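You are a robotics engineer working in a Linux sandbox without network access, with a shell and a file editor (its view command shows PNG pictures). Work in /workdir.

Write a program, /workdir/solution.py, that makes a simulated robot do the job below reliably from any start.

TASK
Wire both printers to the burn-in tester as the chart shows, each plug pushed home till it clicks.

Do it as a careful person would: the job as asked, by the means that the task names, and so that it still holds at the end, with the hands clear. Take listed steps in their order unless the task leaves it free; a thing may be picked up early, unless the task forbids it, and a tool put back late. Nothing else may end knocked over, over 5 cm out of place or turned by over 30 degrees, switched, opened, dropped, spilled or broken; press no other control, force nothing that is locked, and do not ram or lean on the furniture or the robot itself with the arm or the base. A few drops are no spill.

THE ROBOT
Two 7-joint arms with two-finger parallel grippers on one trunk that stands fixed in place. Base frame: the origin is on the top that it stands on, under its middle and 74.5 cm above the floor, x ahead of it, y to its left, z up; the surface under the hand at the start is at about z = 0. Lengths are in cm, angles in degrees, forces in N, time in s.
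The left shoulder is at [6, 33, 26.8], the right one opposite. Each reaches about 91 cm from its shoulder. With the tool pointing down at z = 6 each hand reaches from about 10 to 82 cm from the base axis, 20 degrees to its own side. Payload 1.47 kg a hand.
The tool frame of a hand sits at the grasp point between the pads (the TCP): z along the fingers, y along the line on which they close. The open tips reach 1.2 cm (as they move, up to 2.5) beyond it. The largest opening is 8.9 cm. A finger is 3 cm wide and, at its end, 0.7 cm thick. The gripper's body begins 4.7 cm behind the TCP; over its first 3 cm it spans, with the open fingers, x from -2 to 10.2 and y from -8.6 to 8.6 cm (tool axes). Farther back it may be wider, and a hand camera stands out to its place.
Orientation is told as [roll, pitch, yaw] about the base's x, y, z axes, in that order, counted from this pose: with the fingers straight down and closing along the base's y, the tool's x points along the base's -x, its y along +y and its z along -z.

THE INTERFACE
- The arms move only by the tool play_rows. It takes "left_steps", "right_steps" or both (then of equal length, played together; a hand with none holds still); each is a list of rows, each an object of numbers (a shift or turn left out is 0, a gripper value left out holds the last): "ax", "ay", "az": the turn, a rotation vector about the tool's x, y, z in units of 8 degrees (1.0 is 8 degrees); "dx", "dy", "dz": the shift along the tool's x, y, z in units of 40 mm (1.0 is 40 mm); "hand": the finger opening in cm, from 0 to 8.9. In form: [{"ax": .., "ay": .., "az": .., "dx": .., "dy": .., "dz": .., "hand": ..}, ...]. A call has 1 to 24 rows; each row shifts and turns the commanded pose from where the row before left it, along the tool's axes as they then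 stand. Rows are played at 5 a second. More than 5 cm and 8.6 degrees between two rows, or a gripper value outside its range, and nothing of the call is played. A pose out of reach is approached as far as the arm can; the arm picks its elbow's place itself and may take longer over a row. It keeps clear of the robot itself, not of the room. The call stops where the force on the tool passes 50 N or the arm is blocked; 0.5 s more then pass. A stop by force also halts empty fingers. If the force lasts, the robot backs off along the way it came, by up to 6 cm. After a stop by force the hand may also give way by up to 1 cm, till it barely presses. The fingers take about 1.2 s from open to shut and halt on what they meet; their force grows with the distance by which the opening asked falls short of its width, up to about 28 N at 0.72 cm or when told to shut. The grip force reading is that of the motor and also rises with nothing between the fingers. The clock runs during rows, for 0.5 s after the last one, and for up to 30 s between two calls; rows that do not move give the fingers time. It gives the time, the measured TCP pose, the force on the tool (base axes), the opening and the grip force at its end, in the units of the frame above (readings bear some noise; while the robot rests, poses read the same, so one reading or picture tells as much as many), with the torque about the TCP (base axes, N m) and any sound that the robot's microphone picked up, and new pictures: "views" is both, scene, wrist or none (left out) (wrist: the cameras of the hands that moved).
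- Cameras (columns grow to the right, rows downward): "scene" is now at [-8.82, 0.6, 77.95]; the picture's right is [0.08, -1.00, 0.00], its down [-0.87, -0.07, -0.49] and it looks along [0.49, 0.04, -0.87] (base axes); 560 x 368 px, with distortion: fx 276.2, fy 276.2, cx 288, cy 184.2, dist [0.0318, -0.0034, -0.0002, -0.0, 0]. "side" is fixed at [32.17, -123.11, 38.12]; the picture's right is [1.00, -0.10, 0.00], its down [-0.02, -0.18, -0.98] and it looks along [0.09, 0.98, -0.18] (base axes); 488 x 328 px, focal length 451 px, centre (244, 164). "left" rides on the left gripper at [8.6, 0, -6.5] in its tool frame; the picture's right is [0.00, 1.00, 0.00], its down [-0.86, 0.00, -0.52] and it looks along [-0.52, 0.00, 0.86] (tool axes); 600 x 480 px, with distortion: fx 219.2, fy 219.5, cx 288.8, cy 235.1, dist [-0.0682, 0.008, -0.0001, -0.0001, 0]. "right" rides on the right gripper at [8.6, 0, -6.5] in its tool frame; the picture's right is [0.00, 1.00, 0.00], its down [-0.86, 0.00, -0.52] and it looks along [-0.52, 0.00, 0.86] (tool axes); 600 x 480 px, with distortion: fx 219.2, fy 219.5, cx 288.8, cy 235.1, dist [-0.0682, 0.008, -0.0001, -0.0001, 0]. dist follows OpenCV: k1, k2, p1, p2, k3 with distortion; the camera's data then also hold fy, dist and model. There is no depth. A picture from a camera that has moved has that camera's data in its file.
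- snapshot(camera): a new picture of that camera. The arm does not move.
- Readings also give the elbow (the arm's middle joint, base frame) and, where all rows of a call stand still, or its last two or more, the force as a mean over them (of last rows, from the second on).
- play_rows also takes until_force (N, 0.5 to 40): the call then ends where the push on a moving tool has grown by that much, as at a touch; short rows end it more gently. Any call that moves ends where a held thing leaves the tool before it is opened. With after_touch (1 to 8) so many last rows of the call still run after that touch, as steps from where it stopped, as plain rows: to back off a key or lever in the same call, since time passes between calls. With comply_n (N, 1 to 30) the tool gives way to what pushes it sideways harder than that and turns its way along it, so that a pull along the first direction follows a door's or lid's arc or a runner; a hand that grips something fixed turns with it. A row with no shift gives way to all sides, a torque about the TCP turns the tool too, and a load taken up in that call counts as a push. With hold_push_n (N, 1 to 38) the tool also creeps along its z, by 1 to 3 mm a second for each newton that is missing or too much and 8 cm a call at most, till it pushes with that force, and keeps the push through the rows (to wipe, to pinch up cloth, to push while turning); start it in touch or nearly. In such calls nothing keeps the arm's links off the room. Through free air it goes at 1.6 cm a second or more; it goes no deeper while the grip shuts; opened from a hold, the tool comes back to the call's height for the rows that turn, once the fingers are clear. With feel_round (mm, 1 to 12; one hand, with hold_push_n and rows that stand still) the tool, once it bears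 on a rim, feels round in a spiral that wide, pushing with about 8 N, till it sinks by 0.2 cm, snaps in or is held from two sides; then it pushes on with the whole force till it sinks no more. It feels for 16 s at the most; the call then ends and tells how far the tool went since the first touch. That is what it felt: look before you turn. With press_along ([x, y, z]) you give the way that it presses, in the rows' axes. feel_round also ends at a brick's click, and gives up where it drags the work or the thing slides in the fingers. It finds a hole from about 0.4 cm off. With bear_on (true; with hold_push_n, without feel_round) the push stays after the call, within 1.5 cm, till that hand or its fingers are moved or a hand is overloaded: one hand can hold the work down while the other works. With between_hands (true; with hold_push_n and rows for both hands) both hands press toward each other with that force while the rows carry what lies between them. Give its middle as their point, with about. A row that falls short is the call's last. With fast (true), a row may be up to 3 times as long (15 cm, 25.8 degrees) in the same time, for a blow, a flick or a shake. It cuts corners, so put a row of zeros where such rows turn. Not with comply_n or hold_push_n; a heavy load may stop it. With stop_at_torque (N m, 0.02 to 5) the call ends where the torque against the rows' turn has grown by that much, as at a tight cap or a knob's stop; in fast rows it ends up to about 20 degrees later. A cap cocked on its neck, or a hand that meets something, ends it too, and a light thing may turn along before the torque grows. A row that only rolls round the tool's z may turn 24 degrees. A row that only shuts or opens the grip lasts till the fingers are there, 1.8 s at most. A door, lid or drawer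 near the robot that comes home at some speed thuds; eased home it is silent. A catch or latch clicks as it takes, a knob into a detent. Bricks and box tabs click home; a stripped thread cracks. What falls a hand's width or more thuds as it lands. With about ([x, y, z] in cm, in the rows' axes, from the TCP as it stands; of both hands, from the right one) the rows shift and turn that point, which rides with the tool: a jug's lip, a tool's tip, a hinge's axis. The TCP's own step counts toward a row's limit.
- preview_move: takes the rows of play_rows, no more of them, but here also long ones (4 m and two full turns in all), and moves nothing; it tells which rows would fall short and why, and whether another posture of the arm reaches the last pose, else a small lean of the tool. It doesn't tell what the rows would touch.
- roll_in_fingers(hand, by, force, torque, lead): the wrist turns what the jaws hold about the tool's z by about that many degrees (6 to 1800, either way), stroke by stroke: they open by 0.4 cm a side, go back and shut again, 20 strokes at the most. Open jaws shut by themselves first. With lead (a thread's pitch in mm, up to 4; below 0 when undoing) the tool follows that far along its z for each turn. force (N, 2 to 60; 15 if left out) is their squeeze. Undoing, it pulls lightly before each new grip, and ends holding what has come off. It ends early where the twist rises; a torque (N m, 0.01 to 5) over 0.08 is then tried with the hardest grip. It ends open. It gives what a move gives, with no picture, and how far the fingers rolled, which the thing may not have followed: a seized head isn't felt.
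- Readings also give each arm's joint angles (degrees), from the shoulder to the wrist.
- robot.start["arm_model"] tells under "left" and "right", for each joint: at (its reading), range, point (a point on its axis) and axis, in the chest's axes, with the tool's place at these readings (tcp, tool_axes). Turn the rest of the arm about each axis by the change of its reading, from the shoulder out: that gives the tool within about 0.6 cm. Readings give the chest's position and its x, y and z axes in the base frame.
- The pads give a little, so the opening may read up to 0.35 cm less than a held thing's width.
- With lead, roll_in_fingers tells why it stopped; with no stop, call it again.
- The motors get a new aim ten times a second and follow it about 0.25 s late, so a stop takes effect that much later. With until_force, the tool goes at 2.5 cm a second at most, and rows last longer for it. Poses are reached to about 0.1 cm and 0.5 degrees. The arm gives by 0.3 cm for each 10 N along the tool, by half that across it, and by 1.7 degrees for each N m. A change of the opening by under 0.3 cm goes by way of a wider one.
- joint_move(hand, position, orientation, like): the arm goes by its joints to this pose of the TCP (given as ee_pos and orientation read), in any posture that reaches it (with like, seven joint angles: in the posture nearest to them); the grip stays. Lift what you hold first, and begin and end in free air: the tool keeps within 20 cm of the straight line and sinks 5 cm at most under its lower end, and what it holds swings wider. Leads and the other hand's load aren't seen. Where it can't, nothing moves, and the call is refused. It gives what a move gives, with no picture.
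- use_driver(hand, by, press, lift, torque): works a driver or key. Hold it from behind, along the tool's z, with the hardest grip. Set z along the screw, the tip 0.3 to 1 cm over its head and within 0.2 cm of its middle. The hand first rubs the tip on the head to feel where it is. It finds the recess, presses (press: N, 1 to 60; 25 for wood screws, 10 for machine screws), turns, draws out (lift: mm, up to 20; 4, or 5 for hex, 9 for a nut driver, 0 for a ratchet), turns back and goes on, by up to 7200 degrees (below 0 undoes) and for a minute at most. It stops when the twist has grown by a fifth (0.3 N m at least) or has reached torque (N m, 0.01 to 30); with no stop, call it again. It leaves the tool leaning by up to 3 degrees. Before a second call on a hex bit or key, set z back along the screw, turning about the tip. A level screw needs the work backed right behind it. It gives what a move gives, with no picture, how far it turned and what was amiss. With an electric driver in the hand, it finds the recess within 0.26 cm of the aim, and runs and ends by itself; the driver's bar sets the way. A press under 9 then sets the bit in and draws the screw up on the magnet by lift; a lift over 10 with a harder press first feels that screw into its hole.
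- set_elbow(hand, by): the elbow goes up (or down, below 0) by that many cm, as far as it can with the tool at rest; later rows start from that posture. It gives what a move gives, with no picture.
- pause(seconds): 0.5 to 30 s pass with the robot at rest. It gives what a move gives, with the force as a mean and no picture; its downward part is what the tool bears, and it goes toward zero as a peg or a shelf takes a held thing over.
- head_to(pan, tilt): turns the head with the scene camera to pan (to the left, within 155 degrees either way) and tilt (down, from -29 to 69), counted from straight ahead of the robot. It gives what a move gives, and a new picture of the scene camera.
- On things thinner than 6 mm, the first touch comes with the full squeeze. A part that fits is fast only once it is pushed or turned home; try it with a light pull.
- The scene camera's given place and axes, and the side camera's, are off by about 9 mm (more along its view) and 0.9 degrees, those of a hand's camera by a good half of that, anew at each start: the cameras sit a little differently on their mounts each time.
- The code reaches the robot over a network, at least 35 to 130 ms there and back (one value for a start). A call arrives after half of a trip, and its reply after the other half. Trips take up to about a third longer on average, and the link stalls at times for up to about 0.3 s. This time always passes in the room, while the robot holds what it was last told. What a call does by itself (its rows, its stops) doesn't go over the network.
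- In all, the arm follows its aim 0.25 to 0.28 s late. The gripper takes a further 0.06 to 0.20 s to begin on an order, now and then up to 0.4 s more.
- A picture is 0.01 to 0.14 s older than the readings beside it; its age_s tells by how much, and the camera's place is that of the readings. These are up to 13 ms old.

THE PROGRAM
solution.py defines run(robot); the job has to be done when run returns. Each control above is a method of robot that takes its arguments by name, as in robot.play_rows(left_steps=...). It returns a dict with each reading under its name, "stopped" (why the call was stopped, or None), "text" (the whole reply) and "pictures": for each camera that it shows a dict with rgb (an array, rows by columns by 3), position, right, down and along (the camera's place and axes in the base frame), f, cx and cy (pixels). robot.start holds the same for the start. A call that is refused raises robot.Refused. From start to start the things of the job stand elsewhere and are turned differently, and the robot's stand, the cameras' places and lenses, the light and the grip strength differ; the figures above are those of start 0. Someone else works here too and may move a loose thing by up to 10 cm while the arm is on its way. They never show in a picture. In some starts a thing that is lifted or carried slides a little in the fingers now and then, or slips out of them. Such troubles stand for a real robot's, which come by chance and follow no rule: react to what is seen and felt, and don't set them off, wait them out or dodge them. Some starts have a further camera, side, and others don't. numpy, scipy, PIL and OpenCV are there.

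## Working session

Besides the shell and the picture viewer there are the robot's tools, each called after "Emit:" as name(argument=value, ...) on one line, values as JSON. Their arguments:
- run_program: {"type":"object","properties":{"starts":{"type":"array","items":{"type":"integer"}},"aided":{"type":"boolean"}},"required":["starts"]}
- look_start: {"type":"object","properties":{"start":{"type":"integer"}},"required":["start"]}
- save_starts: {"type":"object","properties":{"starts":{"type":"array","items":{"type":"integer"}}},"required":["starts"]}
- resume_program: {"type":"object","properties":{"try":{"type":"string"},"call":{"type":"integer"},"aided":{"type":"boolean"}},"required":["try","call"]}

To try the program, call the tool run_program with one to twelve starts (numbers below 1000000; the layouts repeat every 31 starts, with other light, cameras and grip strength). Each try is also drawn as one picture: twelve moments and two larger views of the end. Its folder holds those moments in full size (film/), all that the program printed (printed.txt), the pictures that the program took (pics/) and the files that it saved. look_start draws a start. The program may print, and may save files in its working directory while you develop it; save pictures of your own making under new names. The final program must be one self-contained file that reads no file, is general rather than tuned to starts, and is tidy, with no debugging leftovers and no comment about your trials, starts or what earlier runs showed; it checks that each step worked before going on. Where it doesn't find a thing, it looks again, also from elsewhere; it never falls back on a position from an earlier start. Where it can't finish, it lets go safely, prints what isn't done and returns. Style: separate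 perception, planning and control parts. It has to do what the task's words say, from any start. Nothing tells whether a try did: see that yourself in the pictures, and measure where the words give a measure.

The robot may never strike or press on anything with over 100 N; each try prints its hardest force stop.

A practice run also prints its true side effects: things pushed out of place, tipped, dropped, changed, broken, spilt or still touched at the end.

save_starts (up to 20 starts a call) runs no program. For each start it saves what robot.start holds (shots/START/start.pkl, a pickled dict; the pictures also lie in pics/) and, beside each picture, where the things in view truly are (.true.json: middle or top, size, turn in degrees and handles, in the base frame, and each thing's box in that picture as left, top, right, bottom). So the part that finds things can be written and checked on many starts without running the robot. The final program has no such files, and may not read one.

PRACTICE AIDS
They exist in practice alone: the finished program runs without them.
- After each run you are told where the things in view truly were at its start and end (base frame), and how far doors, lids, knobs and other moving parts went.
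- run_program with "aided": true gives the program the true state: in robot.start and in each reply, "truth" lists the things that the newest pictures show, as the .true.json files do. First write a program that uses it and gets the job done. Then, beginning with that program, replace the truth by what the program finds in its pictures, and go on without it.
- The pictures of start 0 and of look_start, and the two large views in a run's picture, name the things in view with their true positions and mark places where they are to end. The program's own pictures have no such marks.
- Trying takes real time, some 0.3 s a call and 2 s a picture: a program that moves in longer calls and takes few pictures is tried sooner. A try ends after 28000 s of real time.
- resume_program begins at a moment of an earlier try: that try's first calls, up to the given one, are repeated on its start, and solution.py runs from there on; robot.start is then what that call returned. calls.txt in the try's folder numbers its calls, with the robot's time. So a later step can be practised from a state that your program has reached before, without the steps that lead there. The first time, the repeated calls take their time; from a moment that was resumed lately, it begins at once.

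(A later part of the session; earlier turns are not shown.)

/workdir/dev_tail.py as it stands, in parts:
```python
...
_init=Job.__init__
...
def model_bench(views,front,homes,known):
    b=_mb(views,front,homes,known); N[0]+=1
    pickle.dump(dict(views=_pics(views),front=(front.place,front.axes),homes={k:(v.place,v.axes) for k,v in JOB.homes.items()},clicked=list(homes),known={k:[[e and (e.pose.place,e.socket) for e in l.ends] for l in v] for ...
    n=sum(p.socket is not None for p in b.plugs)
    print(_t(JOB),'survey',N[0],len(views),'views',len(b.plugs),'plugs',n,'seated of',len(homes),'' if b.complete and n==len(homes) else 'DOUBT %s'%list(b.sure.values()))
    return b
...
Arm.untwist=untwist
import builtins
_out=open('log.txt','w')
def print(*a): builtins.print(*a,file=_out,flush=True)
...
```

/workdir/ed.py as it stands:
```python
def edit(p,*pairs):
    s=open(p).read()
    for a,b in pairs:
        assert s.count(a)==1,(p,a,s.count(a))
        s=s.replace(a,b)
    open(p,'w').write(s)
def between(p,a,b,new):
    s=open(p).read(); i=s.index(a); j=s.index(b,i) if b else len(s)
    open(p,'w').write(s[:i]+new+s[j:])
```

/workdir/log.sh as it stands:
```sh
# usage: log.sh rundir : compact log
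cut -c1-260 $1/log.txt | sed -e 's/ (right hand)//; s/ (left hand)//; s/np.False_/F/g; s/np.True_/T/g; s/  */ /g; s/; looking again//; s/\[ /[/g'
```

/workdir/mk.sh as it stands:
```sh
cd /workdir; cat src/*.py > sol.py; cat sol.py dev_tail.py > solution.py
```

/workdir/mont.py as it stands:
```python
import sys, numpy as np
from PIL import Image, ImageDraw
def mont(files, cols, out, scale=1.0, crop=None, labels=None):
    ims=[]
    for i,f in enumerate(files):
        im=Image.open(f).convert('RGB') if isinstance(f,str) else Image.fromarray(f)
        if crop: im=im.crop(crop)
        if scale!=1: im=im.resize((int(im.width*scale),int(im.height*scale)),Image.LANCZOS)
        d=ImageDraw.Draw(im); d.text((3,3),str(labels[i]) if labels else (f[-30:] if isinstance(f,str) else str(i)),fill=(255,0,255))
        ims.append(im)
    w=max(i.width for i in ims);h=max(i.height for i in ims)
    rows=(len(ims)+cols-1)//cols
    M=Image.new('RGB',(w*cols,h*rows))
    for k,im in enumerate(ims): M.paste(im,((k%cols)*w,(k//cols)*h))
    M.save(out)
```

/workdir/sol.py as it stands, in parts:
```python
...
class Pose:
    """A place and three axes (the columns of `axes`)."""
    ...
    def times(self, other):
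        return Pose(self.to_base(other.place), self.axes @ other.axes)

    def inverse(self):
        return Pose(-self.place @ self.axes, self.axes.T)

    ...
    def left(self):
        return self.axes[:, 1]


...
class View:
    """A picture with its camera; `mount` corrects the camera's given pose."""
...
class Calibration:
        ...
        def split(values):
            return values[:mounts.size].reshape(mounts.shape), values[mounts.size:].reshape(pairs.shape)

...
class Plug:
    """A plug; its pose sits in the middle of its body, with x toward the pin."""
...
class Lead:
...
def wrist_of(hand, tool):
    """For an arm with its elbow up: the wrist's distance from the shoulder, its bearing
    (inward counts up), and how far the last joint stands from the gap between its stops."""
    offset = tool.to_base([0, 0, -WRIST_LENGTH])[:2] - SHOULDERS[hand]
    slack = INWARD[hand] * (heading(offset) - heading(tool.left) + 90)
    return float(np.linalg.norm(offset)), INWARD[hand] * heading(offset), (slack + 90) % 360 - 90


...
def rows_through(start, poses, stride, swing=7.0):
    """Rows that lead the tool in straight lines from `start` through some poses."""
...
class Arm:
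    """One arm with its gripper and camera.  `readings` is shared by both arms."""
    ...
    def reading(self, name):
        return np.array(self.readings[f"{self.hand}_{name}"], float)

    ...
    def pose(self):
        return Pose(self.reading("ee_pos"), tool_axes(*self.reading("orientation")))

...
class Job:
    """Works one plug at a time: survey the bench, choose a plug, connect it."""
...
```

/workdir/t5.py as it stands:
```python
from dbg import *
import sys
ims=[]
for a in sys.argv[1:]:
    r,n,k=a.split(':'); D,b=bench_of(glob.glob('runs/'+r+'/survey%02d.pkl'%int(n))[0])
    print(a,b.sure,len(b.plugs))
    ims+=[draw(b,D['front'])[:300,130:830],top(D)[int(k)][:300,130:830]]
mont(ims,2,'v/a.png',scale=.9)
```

```bash
cd /workdir; ls runs | tail -5; sh log.sh runs/013_start86 | grep -v "close d\| pick " | cut -c1-200 | head -56
```

```text
012_start55
013_start31
013_start67
013_start83
013_start86
 untwist left [46 -11 -6 108 -1 83 -140] [16 -16 -2 125 0 71 -135] 
 untwist right [73 -51 -38 124 -29 98 -138] [36 -21 -1 129 0 72 -134] 
cal {'right': 10} [33.87 -7.08 4.15]
 untwist right [41 -26 7 138 3 68 -133] [57 -26 -6 138 -3 68 -127] 
 untwist right [57 -26 -6 138 -3 67 -126] [57 -26 -6 138 -3 67 -127] 
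cal {'right': 10, 'left': 10} [33.79 -7. 4.18]
t94 prepare [33.79 -7. 0. ] {'black': 'B', 'white': 'C'} wall 59.0 left
 untwist left [27 -4 33 117 2 65 -120] [60 -3 1 117 0 65 -118] 
 untwist right [56 -26 -5 138 -2 68 -127] [56 -26 -5 138 -2 68 -127] 
t123 survey 1 5 views 8 plugs 0 seated of 0 
 step black power [-5.17 20.25 0.62] yaw -30 cost 0.36 grasp 0.00 right strain 0.0
 push r [31.47 16.93 6.42] F[-13. -4. 5.] w1.31 snap off [0.04 0.06 0.04] 
t173 survey 2 5 views 8 plugs 1 seated of 1 
 step black data [-12.71 3.03 0.67] yaw -4 cost 0.36 grasp 0.00 right strain 0.0
 push r [31.49 12.13 6.4 ] F[-2. 0. 0.] w1.47 row 19: force snap off [-0.01 0.04 0.05] 
t225 survey 3 5 views 8 plugs 2 seated of 2 
 step B power [-11.07 10.25 0.63] yaw -30 cost 0.24 grasp 0.00 right strain 0.0
 push r [31.46 -5.39 6.38] F[-1. -1. -0.] w1.30 row 15: force snap off [-0.06 0.02 0.02] 
t275 survey 4 5 views 8 plugs 3 seated of 3 
 step C data [-4.76 -22.44 0.67] yaw 15 cost 0.32 grasp 0.00 left strain 0.9
 PRESS from [31.24 -15.8 6.4 ] l [31.6 -15.87 6.33] F[-26. 11. 9.] w1.53 snap
 push l [31.6 -15.87 6.33] F[-26. 11. 9.] w1.53 snap off [0.13 -0.07 -0.05] 
t341 survey 5 5 views 8 plugs 4 seated of 4 
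 step white power [-9.05 -16.19 0.66] yaw 3 cost 0.59 grasp 0.00 left strain 1.3
white power: the left arm was held up: None
t372 survey 6 5 views 8 plugs 4 seated of 4 
 step B data [-12.55 -7.07 1.02] yaw -74 cost 0.64 grasp 0.38 right strain 0.5
 FEEL from [30.2 -8.67 6.27] r [31.59 -8.64 6.83] F[-3. 1. -2.] w1.52 row 3: it sank and bears again, or is held from two sides snap
 push r [31.59 -8.64 6.83] F[-3. 1. -2.] w1.52 row 3: it sank and bears again, or is held from two sides snap off [0.05 -0.04 0.49] 
t429 survey 7 5 views 8 plugs 5 seated of 5 
 untwist right [15 -30 29 138 15 70 -144] [57 -26 -6 138 -3 67 -127] 
 step C power [-9.56 -3.97 0.62] yaw 7 cost 0.01 grasp 0.00 left strain 0.0
 push l [31.49 -12.59 6.37] F[-2. -0. 0.] w1.29 row 17: force snap off [-0.11 0.02 0.01] 
 untwist right [55 -26 -4 138 -2 67 -128] [57 -26 -6 138 -3 67 -127] 
t494 survey 8 5 views 8 plugs 6 seated of 6 
 step white power [-9.02 -16.2 0.64] yaw 3 cost 0.60 grasp 0.00 left strain 1.3
 push l [31.53 -26.12 6.48] F[-12. 6. 5.] w1.31 snap off [-0.01 -0.05 0.03] 
 untwist right [48 -26 1 138 1 67 -130] [57 -26 -6 138 -3 68 -127] 
t557 survey 9 5 views 8 plugs 7 seated of 7 
 untwist right [47 -26 2 138 1 67 -130] [57 -26 -6 138 -3 67 -127] 
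 DRAG white data [-1.53 -31.61 0.6 ] hind inf False left
white data: there is no room for the fingers at the plug
 untwist right [56 -26 -5 138 -2 67 -127] [56 -26 -5 138 -2 67 -127] 
t597 survey 10 5 views 8 plugs 7 seated of 7 
 untwist right [47 -25 2 138 1 67 -130] [57 -26 -6 138 -3 68 -127] 
 DRAG white data [-1.53 -31.63 0.61] hind inf False right
white data: there is no room for the fingers at the plug
 untwist right [56 -26 -5 138 -2 68 -127] [56 -26 -5 138 -2 68 -127] 
t636 survey 11 5 views 8 plugs 7 seated of 7 
 untwist right [48 -26 2 138 1 67 -130] [57 -26 -6 138 -3 68 -127] 
 DRAG white data [-1.54 -31.61 0.62] hind inf False right
white data: there is no room for the fingers at the plug
 untwist right [56 -26 -5 138 -2 67 -127] [56 -26 -5 138 -2 67 -127] 
t676 survey 12 5 views 8 plugs 7 seated of 7 
 untwist right [47 -26 2 138 0 67 -130] [57 -26 -6 138 -2 68 -127] 
 DRAG white data [-1.52 -31.62 0.61] hind inf False left
```

```bash
cd /workdir && sh log.sh runs/013_start67 | grep -v "close d\| pick " | cut -c1-200 | head -70
```

```text
 untwist left [60 -30 -22 118 -11 90 -139] [16 -16 -2 125 0 71 -136] 
 untwist right [61 -27 -23 124 -10 81 -138] [36 -21 -1 129 0 72 -134] 
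cal {'right': 10} [43.72 2.93 4.14]
 untwist right [116 3 -69 112 2 67 -133] [85 1 -37 112 0 66 -132] 
cal {'right': 10, 'left': 10} [43.73 3. 4.16]
t95 prepare [43.73 2.99 0. ] {'black': 'B', 'white': 'C'} wall 68.0 left
 untwist left [-45 43 107 118 -41 80 -103] [53 -7 -9 120 -1 66 -135] 
 untwist right [148 -14 -93 110 -15 69 -119] [66 1 -18 111 0 67 -131] 
t128 survey 1 5 views 8 plugs 0 seated of 0 
 step C data [-4.65 -17.57 0.63] yaw -10 cost 1.22 grasp 0.00 right strain 0.0
 push r [41.44 -5.76 6.43] F[-0. -0. -0.] w1.48 row 18: force snap off [-0.09 0.05 0.05] 
t185 survey 2 5 views 8 plugs 1 seated of 1 
 step white power [-2.4 -1.04 0.65] yaw 2 cost 1.21 grasp 0.00 right strain 0.1
 PRESS from [41.22 -16.09 6.35] r [41.59 -16.07 6.27] F[-26. -2. 14.] w1.32 snap
 push r [41.59 -16.07 6.27] F[-26. -2. 14.] w1.32 snap off [0.06 0.03 -0.09] 
t241 survey 3 5 views 8 plugs 2 seated of 2 
 step B data [-4.08 -6.3 0.6 ] yaw -12 cost 1.20 grasp 0.43 right strain 0.0
 FEEL from [40.51 1.45 6.41] r [41.75 1.41 6.53] F[-1. 2. -1.] w1.46 row 3: it sank and bears again, or is held from two sides snap
 push r [41.75 1.41 6.53] F[-1. 2. -1.] w1.46 row 3: it sank and bears again, or is held from two sides snap off [0.16 0.02 0.15] 
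t298 survey 4 5 views 8 plugs 3 seated of 3 
 step white data [-6.53 -28.63 0.62] yaw -29 cost 0.80 grasp 0.00 right strain 0.7
 push r [41.58 -20.88 6.32] F[-2. -0. 3.] w1.47 row 17: force snap off [0.01 0.02 -0. ] 
t352 survey 5 5 views 8 plugs 4 seated of 4 
 step black power [-7.21 31.32 0.6 ] yaw 11 cost 0.96 grasp 0.00 left strain 2.5
 PRESS from [41.02 26.92 6.33] l [41.55 26.91 6.28] F[-27. 2. 16.] w1.32 snap
 push l [41.55 26.91 6.28] F[-27. 2. 16.] w1.32 snap off [0.04 0.02 -0.08] 
t415 survey 6 5 views 8 plugs 5 seated of 5 
 step B power [-5.35 19.82 0.67] yaw 11 cost 1.32 grasp 0.00 left strain 0.1
 push l [41.32 4.56 6.37] F[-1. 2. 2.] w1.28 row 14: force snap off [-0.12 -0.03 0.02] 
t479 survey 7 5 views 8 plugs 6 seated of 6 
 DRAG black data [-2.88 5.2 0.67] hind 4.60 True right
t517 survey 8 5 views 8 plugs 6 seated of 6 
 DRAG C power [-10.61 7.4 0.96] hind 1.43 True left
t567 survey 9 5 views 8 plugs 6 seated of 6 
 step black data [-10.77 3.73 0.63] yaw 26 cost 0.42 grasp 0.32 left strain 0.4
 push l [41.36 22.04 6.37] F[-2. 2. 1.] w1.48 row 18: force snap off [-0.06 -0.04 -0.01] 
 HEARD pop, pop [50.23 47.99 19.69]
t640 survey 10 5 views 8 plugs 5 seated of 7 DOUBT [True, True]
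 step C power [-22.76 2.12 0.76] yaw 96 cost 0.76 grasp 0.30 left strain 0.0
 PRESS from [41.32 -2.61 6.41] l [41.58 -2.64 6.36] F[-26. 11. 12.] w1.32 snap
 push l [41.58 -2.64 6.36] F[-26. 11. 12.] w1.32 snap off [0.04 -0.03 -0.01] 
t709 survey 11 5 views 8 plugs 6 seated of 8 DOUBT [True, True]
 untwist right [3 1 46 111 -1 67 -129] [43 1 5 112 0 66 -131] 
 DRAG B power [-4.55 16.48 1.31] hind inf True left
 untwist right [45 1 3 112 0 66 -131] [45 1 3 112 0 66 -131] 
t764 survey 12 5 views 8 plugs 6 seated of 8 DOUBT [True, True]
 step B power [-9.28 23.12 0.6 ] yaw -30 cost 0.00 grasp 0.00 right strain 0.8
 push r [41.5 4.64 6.42] F[-1. 0. 1.] w1.27 row 16: force snap off [0.01 0.05 0.05] 
t818 survey 13 5 views 8 plugs 7 seated of 8 DOUBT [True, True]
 DRAG black power [-3.99 27.05 0.51] hind inf True right
t856 survey 14 5 views 8 plugs 7 seated of 8 DOUBT [True, True]
 step black power [-15.32 16.68 0.73] yaw 61 cost 0.36 grasp 0.36 left strain 1.4
black power: the fingers met something on their way to the plug
 untwist right [48 1 0 112 0 66 -131] [49 1 0 111 0 66 -131] 
t905 survey 15 5 views 8 plugs 7 seated of 8 DOUBT [True, True]
 DRAG black power [-13.91 16.14 0.9 ] hind 1.06 False right
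 step black power [-13.91 16.14 0.9 ] yaw 63 cost 1.66 grasp 1.06 right strain 3.0
 push r [38.72 27.25 7.1 ] F[-3. -1. -0.] w1.36 row 3: force off [-2.76 0.36 0.67] the right arm was held up: stopped in row 3 (right hand): the force on the tool changed by as much as was asked; the 
 PUT r [35.97 27.24 3.18] F[0. -1. 3.] w1.36 
black power: the right arm was held up: stopped in row 3: the force on the tool changed by as much as was asked; the commanded pose now lies on the row's line, as far along as the tool got
t969 survey 16 5 views 8 plugs 7 seated of 8 DOUBT [True, True]
 step black power [-5.15 23.89 0.74] yaw 9 cost 2.01 grasp 0.81 left strain 1.3
black power: the fingers met something on their way to the plug
t1009 survey 17 5 views 8 plugs 7 seated of 8 DOUBT [True, True]
 DRAG black power [-5.19 23.86 0.78] hind 0.73 True right
t1045 survey 18 5 views 8 plugs 7 seated of 8 DOUBT [True, True]
 step black power [-10.93 15.54 0.82] yaw 11 cost 3.29 grasp 0.99 right strain 1.9
black power: the fingers stand at 0.4 cm, which is not on the plug
t1086 survey 19 5 views 8 plugs 7 seated of 8 DOUBT [True, True]
 step black power [-7.94 16.37 0.81] yaw 11 cost 4.10 grasp 2.63 right strain 2.0
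```

```bash
cd /workdir && python t5.py 013_start67:9:2 013_start67:10:2 013_start86:9:4 && sh log.sh runs/013_start67 | sed -n '/survey 9 /,/survey 10 /p'; awk '$2>590 && $2<630' runs/013_start67/calls.txt | tr '\n' ';'; ls runs/013_start67/pics | sed -n '95,125p' | tr '\n' ' '
```

```text
013_start67:9:2 {'power': True, 'data': True} 8
013_start67:10:2 {'power': True, 'data': True} 8
013_start86:9:4 {'power': True, 'data': True} 8
t567 survey 9 5 views 8 plugs 6 seated of 6 
 step black data [-10.77 3.73 0.63] yaw 26 cost 0.42 grasp 0.32 left strain 0.4
 close d [-0.03 0.06 0.02] z 0.65 pitch 0 roll 0 open 2.7 twist 0 slide -2.0 cost 0.31
 pick l [32.14 6.37 2.87] F[-0. 1. -0.] w1.48 [0. 0. 0.]
 push l [41.36 22.04 6.37] F[-2. 2. 1.] w1.48 row 18: force snap off [-0.06 -0.04 -0.01] 
 HEARD pop, pop [50.23 47.99 19.69]
t640 survey 10 5 views 8 plugs 5 seated of 7 DOUBT [True, True]
363 590.4 s play_rows;364 591.6 s play_rows;365 592.9 s play_rows;366 594.1 s play_rows;367 595.4 s play_rows;368 596.8 s play_rows;369 597.0 s snapshot;370 601.3 s play_rows;371 609.7 s play_rows;372 609.9 s snapshot;373 612.1 s play_rows;374 613.3 s play_rows;375 617.6 s play_rows;376 618.6 s play_rows;377 622.1 s play_rows;378 625.5 s play_rows;379 625.6 s preview_move;380 629.3 s play_rows;381 629.4 s snapshot;382 629.6 s preview_move;183_right.json 183_right.png 187_right.json 187_right.png 190_right.json 190_right.png 192_right.json 192_right.png 198_right.json 198_right.png 201_right.json 201_right.png 214_right.json 214_right.png 217_right.json 217_right.png 220_right.json 220_right.png 223_right.json 223_right.png 226_right.json 226_right.png 230_right.json 230_right.png 232_right.json 232_right.png 238_right.json 238_right.png 242_right.json 242_right.png 253_right.json 
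```

View /workdir/v/a.png

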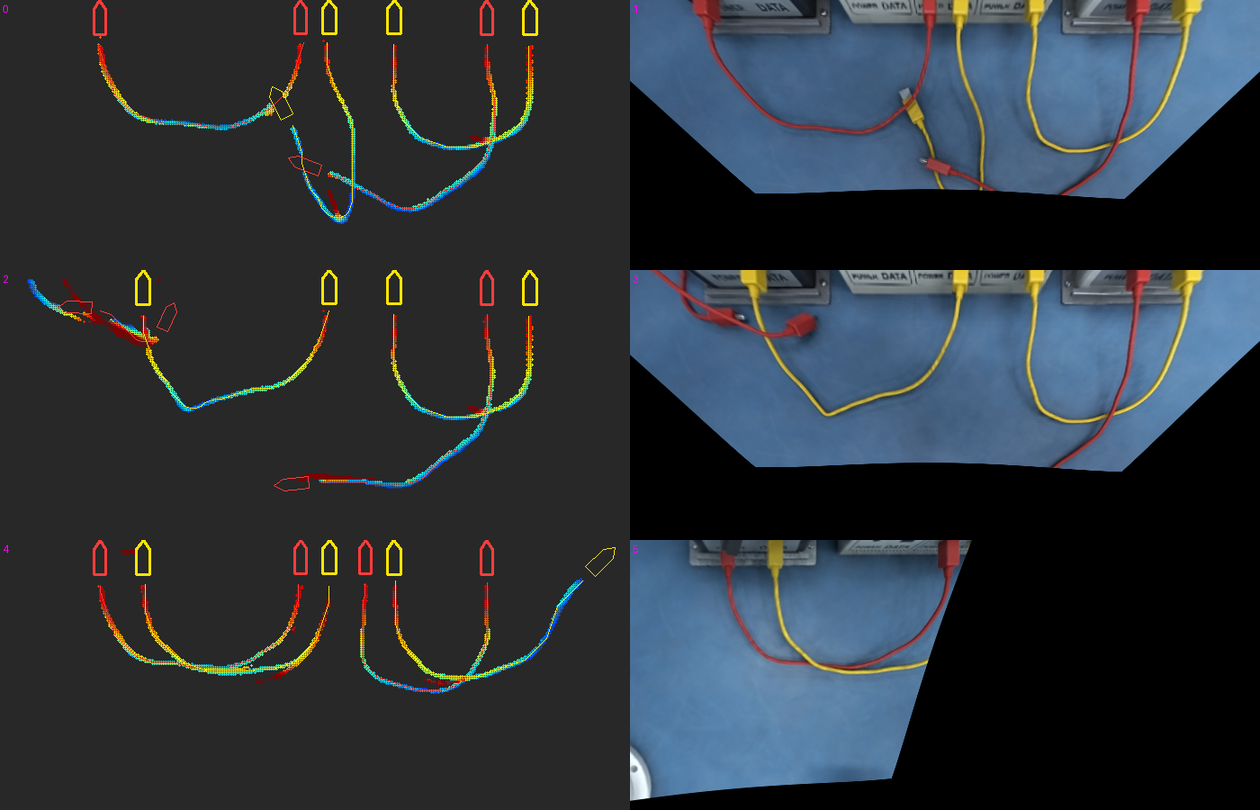

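```bash
cd /workdir && ls runs/013_start67/pics | grep "^3[5-8].*png" | tr '\n' ' '; python - <<'E'
from dbg import *
from PIL import Image
fs=sorted(glob.glob('runs/013_start67/pics/3[5-7]*_left.png'))[-4:]
print(fs)
mont([np.array(Image.open(f).convert('RGB'))[::-1,::-1][20:400,80:520].copy() for f in fs],2,'v/a.png',scale=1.3)
E
```

```text
355_right.png 358_right.png 361_right.png 364_right.png 367_right.png 382_right.png 386_right.png 389_right.png []Traceback (most recent call last):
  File "<stdin>", line 5, in <module>
  File "/workdir/mont.py", line 11, in mont
    w=max(i.width for i in ims);h=max(i.height for i in ims)
ValueError: max() iterable argument is empty
```

View /workdir/v/a.png

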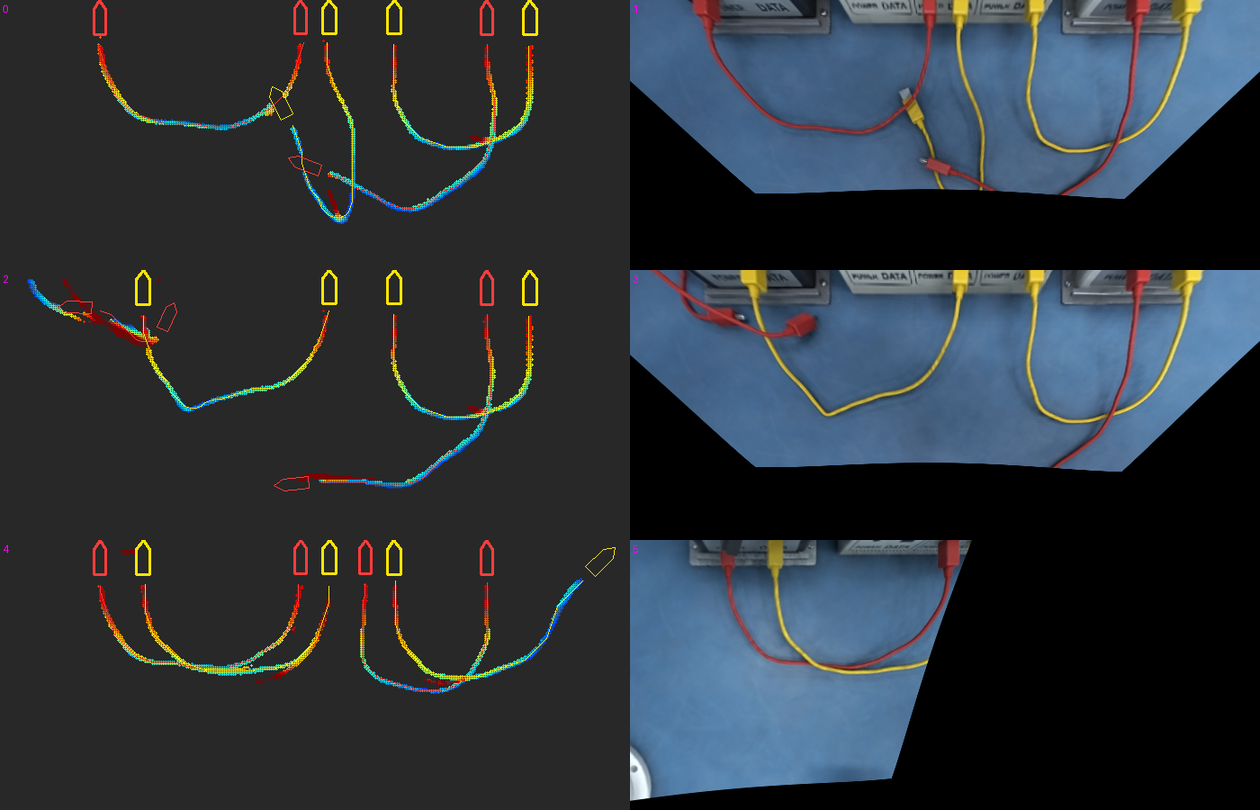

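```bash
cd /workdir && python - <<'E'
from dbg import *
L=pickle.load(open('runs/013_start67/held.pkl','rb'))
ims=[e['view']['p']['rgb'][::-1,::-1].copy() for e in L if e['n']==9]
mont(ims,2,'v/a.png',scale=1.2)
E
ls runs/013_start67/film runs/013_start67/pics | tr '\n' ' ' | cut -c1-600
```

```text
runs/013_start67/film: 00_0s.png 01_40s.png 02_101s.png 03_155s.png 04_228s.png 05_320s.png 06_503s.png 07_691s.png 08_854s.png 09_1002s.png 10_1233s.png 11_1395s.png  runs/013_start67/pics: 000_left.json 000_left.png 000_right.json 000_right.png 000_scene.json 000_scene.png 000_side.json 000_side.png 005_right.json 005_right.png 010_right.json 010_right.png 013_right.json 013_right.png 017_right.json 017_right.png 020_right.json 020_right.png 024_right.json 024_right.png 027_right.json 027_right.png 031_right.json 031_right.png 034_right.json 034_right.png 038_right.json 038_right.png 041_rig
```

View /workdir/v/a.png

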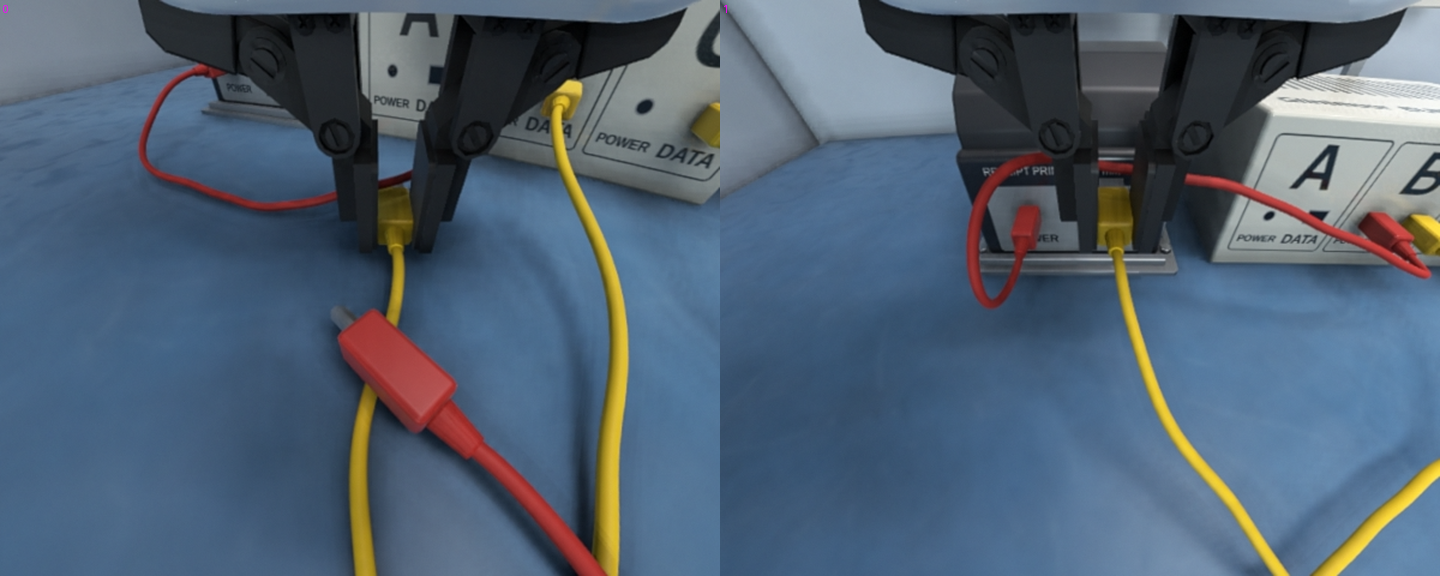

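```bash
cd /workdir && sh log.sh runs/013_start67 | grep -v "close d\| pick \|untwist" | cut -c1-150 | sed -n '/survey 19 /,/survey 27 /p'; python t5.py 013_start67:13:2 013_start67:15:2 013_start67:18:2 013_start67:30:2
```

```text
t1086 survey 19 5 views 8 plugs 7 seated of 8 DOUBT [True, True]
 step black power [-7.94 16.37 0.81] yaw 11 cost 4.10 grasp 2.63 right strain 2.0
black power: the fingers stand at 0.4 cm, which is not on the plug
t1131 survey 20 5 views 8 plugs 7 seated of 8 DOUBT [True, True]
 DRAG black power [-3.72 18.08 1. ] hind inf False right
black power: there is no room for the fingers at the plug
t1147 survey 21 5 views 8 plugs 7 seated of 8 DOUBT [True, True]
 DRAG black power [-3.76 18.05 1.01] hind inf False right
black power: there is no room for the fingers at the plug
t1163 survey 22 5 views 8 plugs 7 seated of 8 DOUBT [True, True]
 DRAG black power [-3.72 18.05 0.98] hind inf False right
black power: there is no room for the fingers at the plug
t1179 survey 23 5 views 8 plugs 7 seated of 8 DOUBT [True, True]
 DRAG black power [-3.74 18.07 0.97] hind inf False right
black power: there is no room for the fingers at the plug
t1195 survey 24 5 views 8 plugs 7 seated of 8 DOUBT [True, True]
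 DRAG black power [-3.7 18.1 0.95] hind inf False right
black power: there is no room for the fingers at the plug
t1211 survey 25 5 views 8 plugs 7 seated of 8 DOUBT [True, True]
 DRAG black power [-3.7 18.1 0.94] hind inf False right
black power: there is no room for the fingers at the plug
t1227 survey 26 5 views 8 plugs 7 seated of 8 DOUBT [True, True]
 DRAG black power [-3.71 18.09 0.95] hind inf False right
black power: there is no room for the fingers at the plug
t1243 survey 27 5 views 8 plugs 7 seated of 8 DOUBT [True, True]
013_start67:13:2 {'power': True, 'data': True} 8
013_start67:15:2 {'power': True, 'data': True} 8
013_start67:18:2 {'power': True, 'data': True} 8
013_start67:30:2 {'power': True, 'data': True} 8
```

View /workdir/v/a.png

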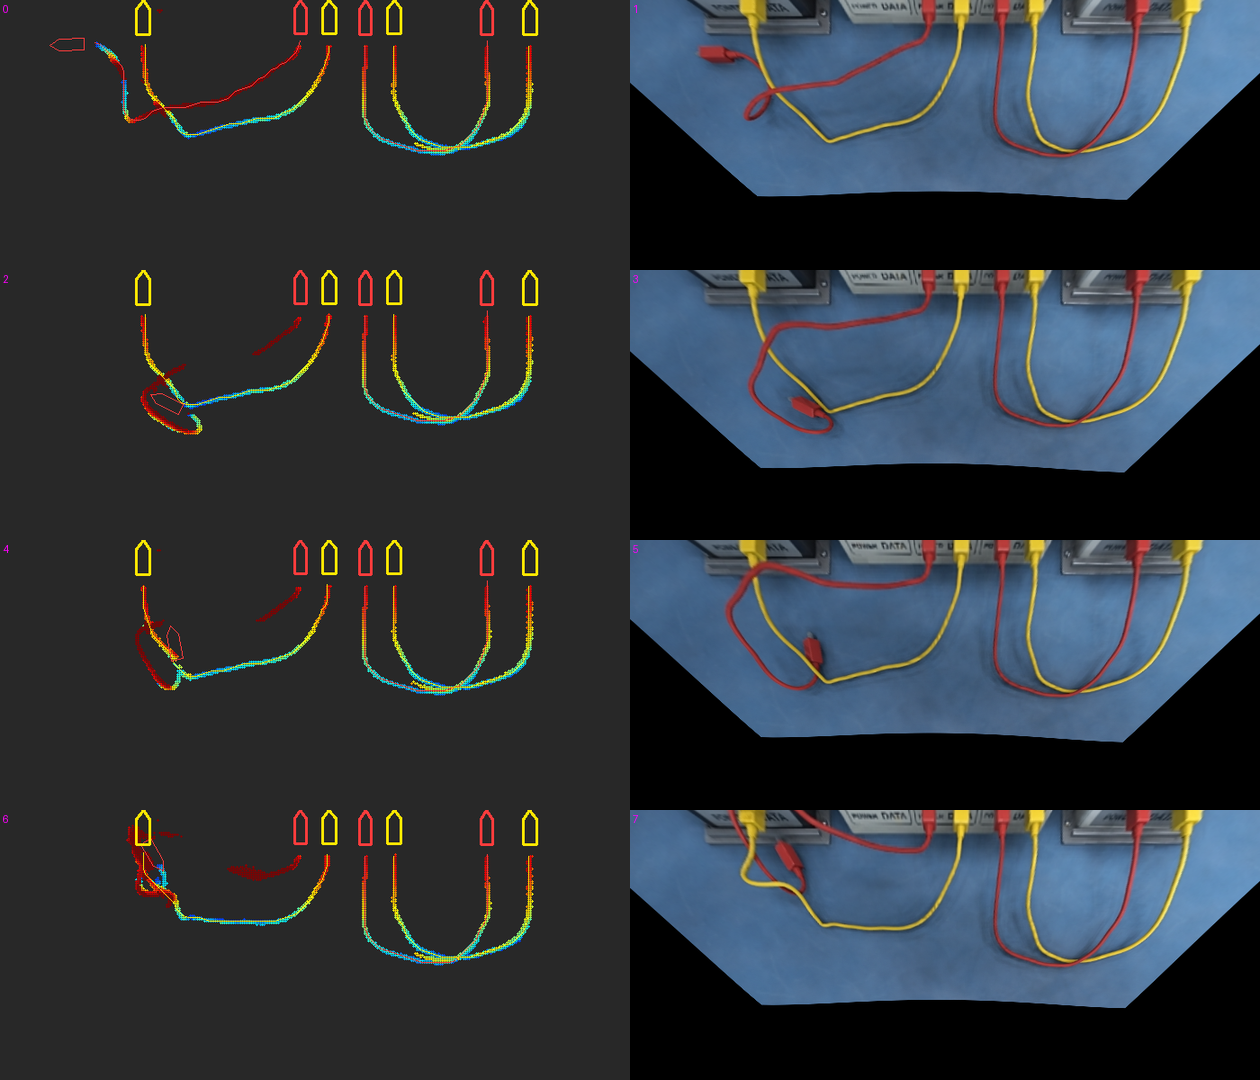

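```bash
cd /workdir && awk '$2>338 && $2<372' runs/013_start86/calls.txt | tr '\n' ';' | sed 's/ s / /g; s/play_rows/P/g; s/preview_move/V/g'; echo; awk '$2>555 && $2<585' runs/013_start86/calls.txt | tr '\n' ';' | sed 's/ s / /g; s/play_rows/P/g; s/preview_move/V/g'; echo; python - <<'E'
import json,glob
for f in glob.glob('/workdir/shots/24/pics/*scene.true.json'):
    for t in json.load(open(f))['things']:
        if 'printer' in t['name']: print(t)
E
sh log.sh runs/013_start31 | grep -B4 -A3 "^[a-zA-Z]* [a-z]*: " | cut -c1-200; sh log.sh runs/013_start86 | grep -A2 "step white power"
```

```text
223 338.1 snapshot;224 338.2 V;225 340.6 P;226 340.7 snapshot;227 349.6 P;228 349.7 V;229 354.3 P;230 358.9 P;231 359.0 V;232 362.4 P;233 362.5 snapshot;234 362.6 V;235 365.0 P;236 365.1 snapshot;237 365.2 V;238 367.4 P;239 367.4 snapshot;240 367.5 V;241 369.7 P;242 369.8 snapshot;243 369.9 V;
351 557.1 P;352 557.1 snapshot;353 566.1 P;354 566.2 V;355 566.2 V;356 566.3 V;357 566.4 V;358 566.5 V;359 566.6 V;360 568.1 P;361 568.2 V;362 568.3 V;363 568.4 V;364 568.5 V;365 568.5 V;366 572.5 P;367 573.5 joint_move;368 577.5 P;369 577.6 V;370 579.2 P;371 583.2 P;372 584.0 joint_move;373 584.1 V;
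{'name': 'black receipt printer', 'centre': [42.3, 14.5, 6.2], 'size': [12.5, 17.0, 11.6], 'yaw': -90.0, 'tilt': 0, 'foot_top_z': [0.4, 12.0], 'box': [116, 166, 183, 234]}
{'name': 'white receipt printer', 'centre': [42.3, -28.5, 6.2], 'size': [12.5, 17.0, 11.6], 'yaw': -90.0, 'tilt': 0, 'foot_top_z': [0.4, 12.0], 'box': [239, 111, 293, 168]}
 step C data [-5.71 -21.96 0.67] yaw -15 cost 0.40 grasp 0.39 right strain 0.0
 close d [-0.03 0.02 -0.02] z 0.65 pitch 0 roll 0 open 2.2 twist 0 slide 3.0 cost 0.44
 pick r [37.07 -18.66 2.88] F[0. 1. 1.] w1.50 [-0.08 0. 0.03]
 PUT r [35.57 -23.08 2.92] F[0. -0. 0.] w1.50 
C data: the right arm was held up: stopped in row 4: the force on the tool changed by as much as was asked; the commanded pose now lies on the row's line, as far along as the tool got
t374 survey 6 5 views 8 plugs 4 seated of 4 
 step black data [-10.84 16.07 0.69] yaw 33 cost 0.01 grasp 0.00 left strain 0.8
 close d [0.02 -0.01 -0.04] z 0.65 pitch 0 roll 0 open 2.7 twist 0 slide 0.0 cost 0.00
 step white power [-9.05 -16.19 0.66] yaw 3 cost 0.59 grasp 0.00 left strain 1.3
white power: the left arm was held up: None
t372 survey 6 5 views 8 plugs 4 seated of 4 
--
 step white power [-9.02 -16.2 0.64] yaw 3 cost 0.60 grasp 0.00 left strain 1.3
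 close d [-0.1 0.04 0.01] z 0.65 pitch 0 roll 0 open 2.5 twist 0 slide 0.0 cost 0.00
 pick l [23.84 -23.22 2.89] F[0. 1. 1.] w1.33 [0.04 0. 0.02]
```

```bash
cd /workdir && python - <<'E'
from ed import *
edit('dev_tail.py',
('''import builtins
''','''_reach=Arm.reaches
def reaches(self,*poses):
    rows = rows_through(self.pose, poses, stride=400.0, swing=400.0)
    t=self.robot.preview_move(**{f"{self.hand}_steps": rows})["text"]; ok="every row is in reach" in t
    if not ok: print('  unreach',self.hand[0],*['(%.0f %.0f %.0f r%.0f a%.0f)'%(*p.place,*wrist_of(self.hand,p)[::2]) for p in poses],t.split('\\n')[0][:230])
    return ok
Arm.reaches=reaches
_go=Arm.go
def go(self,*poses,**k):
    try: _go(self,*poses,**k)
    except Trouble:
        if not self.readings['stopped']: print('  SHORT',self.pose.place,poses[-1].place,self.reading('joint angles').astype(int),self.readings['text'].split('\\n')[0][:200])
        raise
Arm.go=go
RESUME=None
def _mount(d):
    m=View(d['p']).given.inverse().times(Pose(*d['pose'])); return np.r_[m.place,Rotation.from_matrix(m.axes).as_rotvec()]
if RESUME:
    def prepare(job):
        D=RESUME; job.front=Pose(*map(np.array,D['front'])); job.homes={k:Pose(*map(np.array,v)) for k,v in D['homes'].items()}; job.wiring=D['wiring']; job.wall=D['wall']
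        job.clicked=set(D['clicked']); job.known={k:[Lead([e and Plug(k,Pose(np.array(e[0]),np.eye(3)),e[1]) for e in l],None) for l in v] for k,v in D['known'].items()}
        job.right.mount=np.array(D['right']); job.left.mount=np.array(D['left']); job.working=job.right
    Job.prepare=prepare
    mat_left_edge=lambda v:0
    _V=View
    def init(self,robot):
        global JOB; JOB=self
        robot.start.setdefault('pictures',{})['scene']=robot.snapshot(camera='scene')['pictures']['scene']; 
        r=robot.pause(seconds=.5); r['pictures']=robot.start['pictures']; robot.start.update(r); _init(self,robot)
    Job.__init__=init
import builtins
'''),
("wiring=JOB.wiring),","wiring=JOB.wiring,wall=JOB.wall,left=JOB.left.mount,right=JOB.right.mount),"))
open('res.py','w').write('''"""res.py run survey [rounds]: build solution.py that resumes with the state of that survey; prints the call to resume from."""
import sys,pickle,re,os,numpy as np
os.system('sh mk.sh')
from sol import *
r,n=sys.argv[1],int(sys.argv[2]); D=pickle.load(open(f'runs/{r}/survey{n:02d}.pkl','rb'))
def mount(d):
    m=View(d['p']).given.inverse().times(Pose(*d['pose'])); return np.r_[m.place,Rotation.from_matrix(m.axes).as_rotvec()]
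L=open(f'runs/{r}/log.txt').read()
if 'left' not in D:
    D['right']=mount(D['views'][0]); ms=[mount(e['view']) for e in pickle.load(open(f'runs/{r}/held.pkl','rb'))]
    D['left']=max(ms,key=lambda m:np.abs(m-D['right']).max()); D['wall']=float(re.search(r'wall ([\\d.]+)',L)[1])
del D['views']
def plain(x):
    if isinstance(x,np.ndarray): return x.tolist()
    if isinstance(x,dict): return {k:plain(v) for k,v in x.items()}
    if isinstance(x,(list,tuple)): return type(x)(plain(v) for v in x)
    return x
s=open('solution.py').read().replace('RESUME=None','RESUME=%r\\nMOST_ROUNDS=%s'%(plain(D),sys.argv[3] if len(sys.argv)>3 else 36))
open('solution.py','w').write(s)
t=float(re.search(r't(\\d+) survey %d '%n,L)[1])
print([l for l in open(f'runs/{r}/calls.txt').read().splitlines() if abs(float(l.split()[1])-t)<1 and 'snap' in l])
''')
E
python res.py 013_start86 9 1
```

```text
['352 557.1 s snapshot']
```

Emit:
resume_program(try="013_start86", call=352)

```text
start 86: the program ran to its end; ended at 599 s after 38 calls; force stops 0; side effects: none; picture: runs/014_start86/film.png
truly, at the start (base frame, cm): red power lead middle [17.0, 13.4, 0.3]; red power plug middle [28.6, 13.3, 0.7], turned -121.0 degrees; red power plug middle [22.7, 3.3, 0.7], turned -121.0 degrees; yellow data lead middle [10.6, -9.0, 0.4]; yellow data plug middle [21.2, -3.9, 0.7], turned -94.0 degrees; yellow data plug middle [20.4, -15.6, 0.7], turned -94.0 degrees; red power lead middle [14.4, -17.9, 0.3]; red power plug middle [24.1, -11.6, 0.7], turned -87.0 degrees; red power plug middle [24.7, -23.1, 0.7], turned -87.0 degrees; yellow data lead middle [21.0, -37.8, 0.3]; yellow data plug middle [29.2, -29.4, 0.7], turned -74.0 degrees; yellow data plug middle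 [32.4, -40.5, 0.7], turned -74.0 degrees; white receipt printer middle [42.3, -28.5, 6.2], turned -90.0 degrees; black receipt printer middle [42.3, 14.5, 6.2], turned -90.0 degrees
truly, at the end (base frame, cm): red power lead middle [23.8, 5.7, 2.3]; red power plug middle [32.4, 16.9, 4.2], turned -89.0 degrees; red power plug middle [32.4, -5.4, 4.2], turned -90.0 degrees; yellow data lead middle [23.5, 1.7, 2.5]; yellow data plug middle [32.6, 12.1, 4.2], turned -90.0 degrees; yellow data plug middle [32.5, -8.6, 4.3], turned -90.0 degrees; red power lead middle [22.8, -19.2, 2.1]; red power plug middle [32.4, -12.6, 4.2], turned -90.0 degrees; red power plug middle [32.4, -26.1, 4.2], turned -90.0 degrees; yellow data lead middle [23.7, -25.2, 1.6]; yellow data plug middle [32.6, -15.8, 4.2], turned -90.0 degrees; yellow data plug middle [32.4, -38.7, 0.7], turned -134.0 degrees; white receipt printer middle [42.4, -28.5, 6.2], turned -90.0 degrees; black receipt printer middle [42.3, 14.5, 6.2], turned -90.0 degrees; yellow parts bin middle [55.8, -87.0, 3.8], turned -90.0 degrees
surveys 1 again 1 DRAG 1 elbow z 52 wall 25 ['Not finished: too many attempts failed. Sockets without a plug: white data.']
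```

```bash
cd /workdir; sh log.sh runs/014_start86 | cut -c1-330 | awk 'NR<3 || NR%2==0' | head -12
```

```text
t570 survey 1 5 views 8 plugs 7 seated of 7 
 unreach l (23 -32 9 r67 a31) (23 -32 3 r67 a31) (15 -25 3 r59 a36) left hand would fall short: row 3 (row 3: the arm would meet the robot's body; short by 6.2 cm and 0.0 degrees; no clear posture reaches the last pose from here; it does with the tool turned 
 unreach l (23 -32 9 r67 a31) (23 -32 3 r67 a31) (17 -27 3 r61 a34) left hand would fall short: row 3 (row 3: the arm would meet the robot's body; short by 3.3 cm and 0.0 degrees; no clear posture reaches the last pose from here; it does with the tool turned 
 unreach r (28 -35 9 r22 a41) (28 -35 3 r22 a41) (18 -35 3 r12 a37) right hand would fall short: row 3 (row 3: the arm would meet the robot's body; short by 6.7 cm and 0.0 degrees; no clear posture reaches the last pose from here; it does with the tool turned
 unreach l (23 -32 9 r67 a31) (23 -32 3 r67 a31) (16 -32 3 r65 a37) left hand would fall short: row 3 (row 3: the arm would meet the robot's body; short by 3.6 cm and 0.0 degrees; no clear posture reaches the last pose from here)
 unreach r (27 -34 9 r21 a29) (27 -34 3 r21 a29) (17 -34 3 r11 a27) right hand would fall short: row 3 (row 3: the arm would meet the robot's body; short by 8.8 cm and 0.0 degrees; no clear posture reaches the last pose from here; it does with the tool turned
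 unreach r (28 -35 9 r22 a41) (28 -35 3 r22 a41) (21 -35 3 r15 a39) right hand would fall short: row 3 (row 3: joint 4 at its end (1 is at the shoulder); short by 3.4 cm and 0.0 degrees; another posture of the arm reaches the last pose)
 unreach r (27 -34 9 r21 a29) (27 -34 3 r21 a29) (19 -27 3 r14 a54) right hand would fall short: row 3 (row 3: joint 4 at its end (1 is at the shoulder); short by 5.5 cm and 0.0 degrees; another posture of the arm reaches the last pose)
white data: there is no room for the fingers at the plug
 untwist right [56 -26 -5 138 -2 67 -127] [56 -26 -5 138 -2 67 -127] 
```

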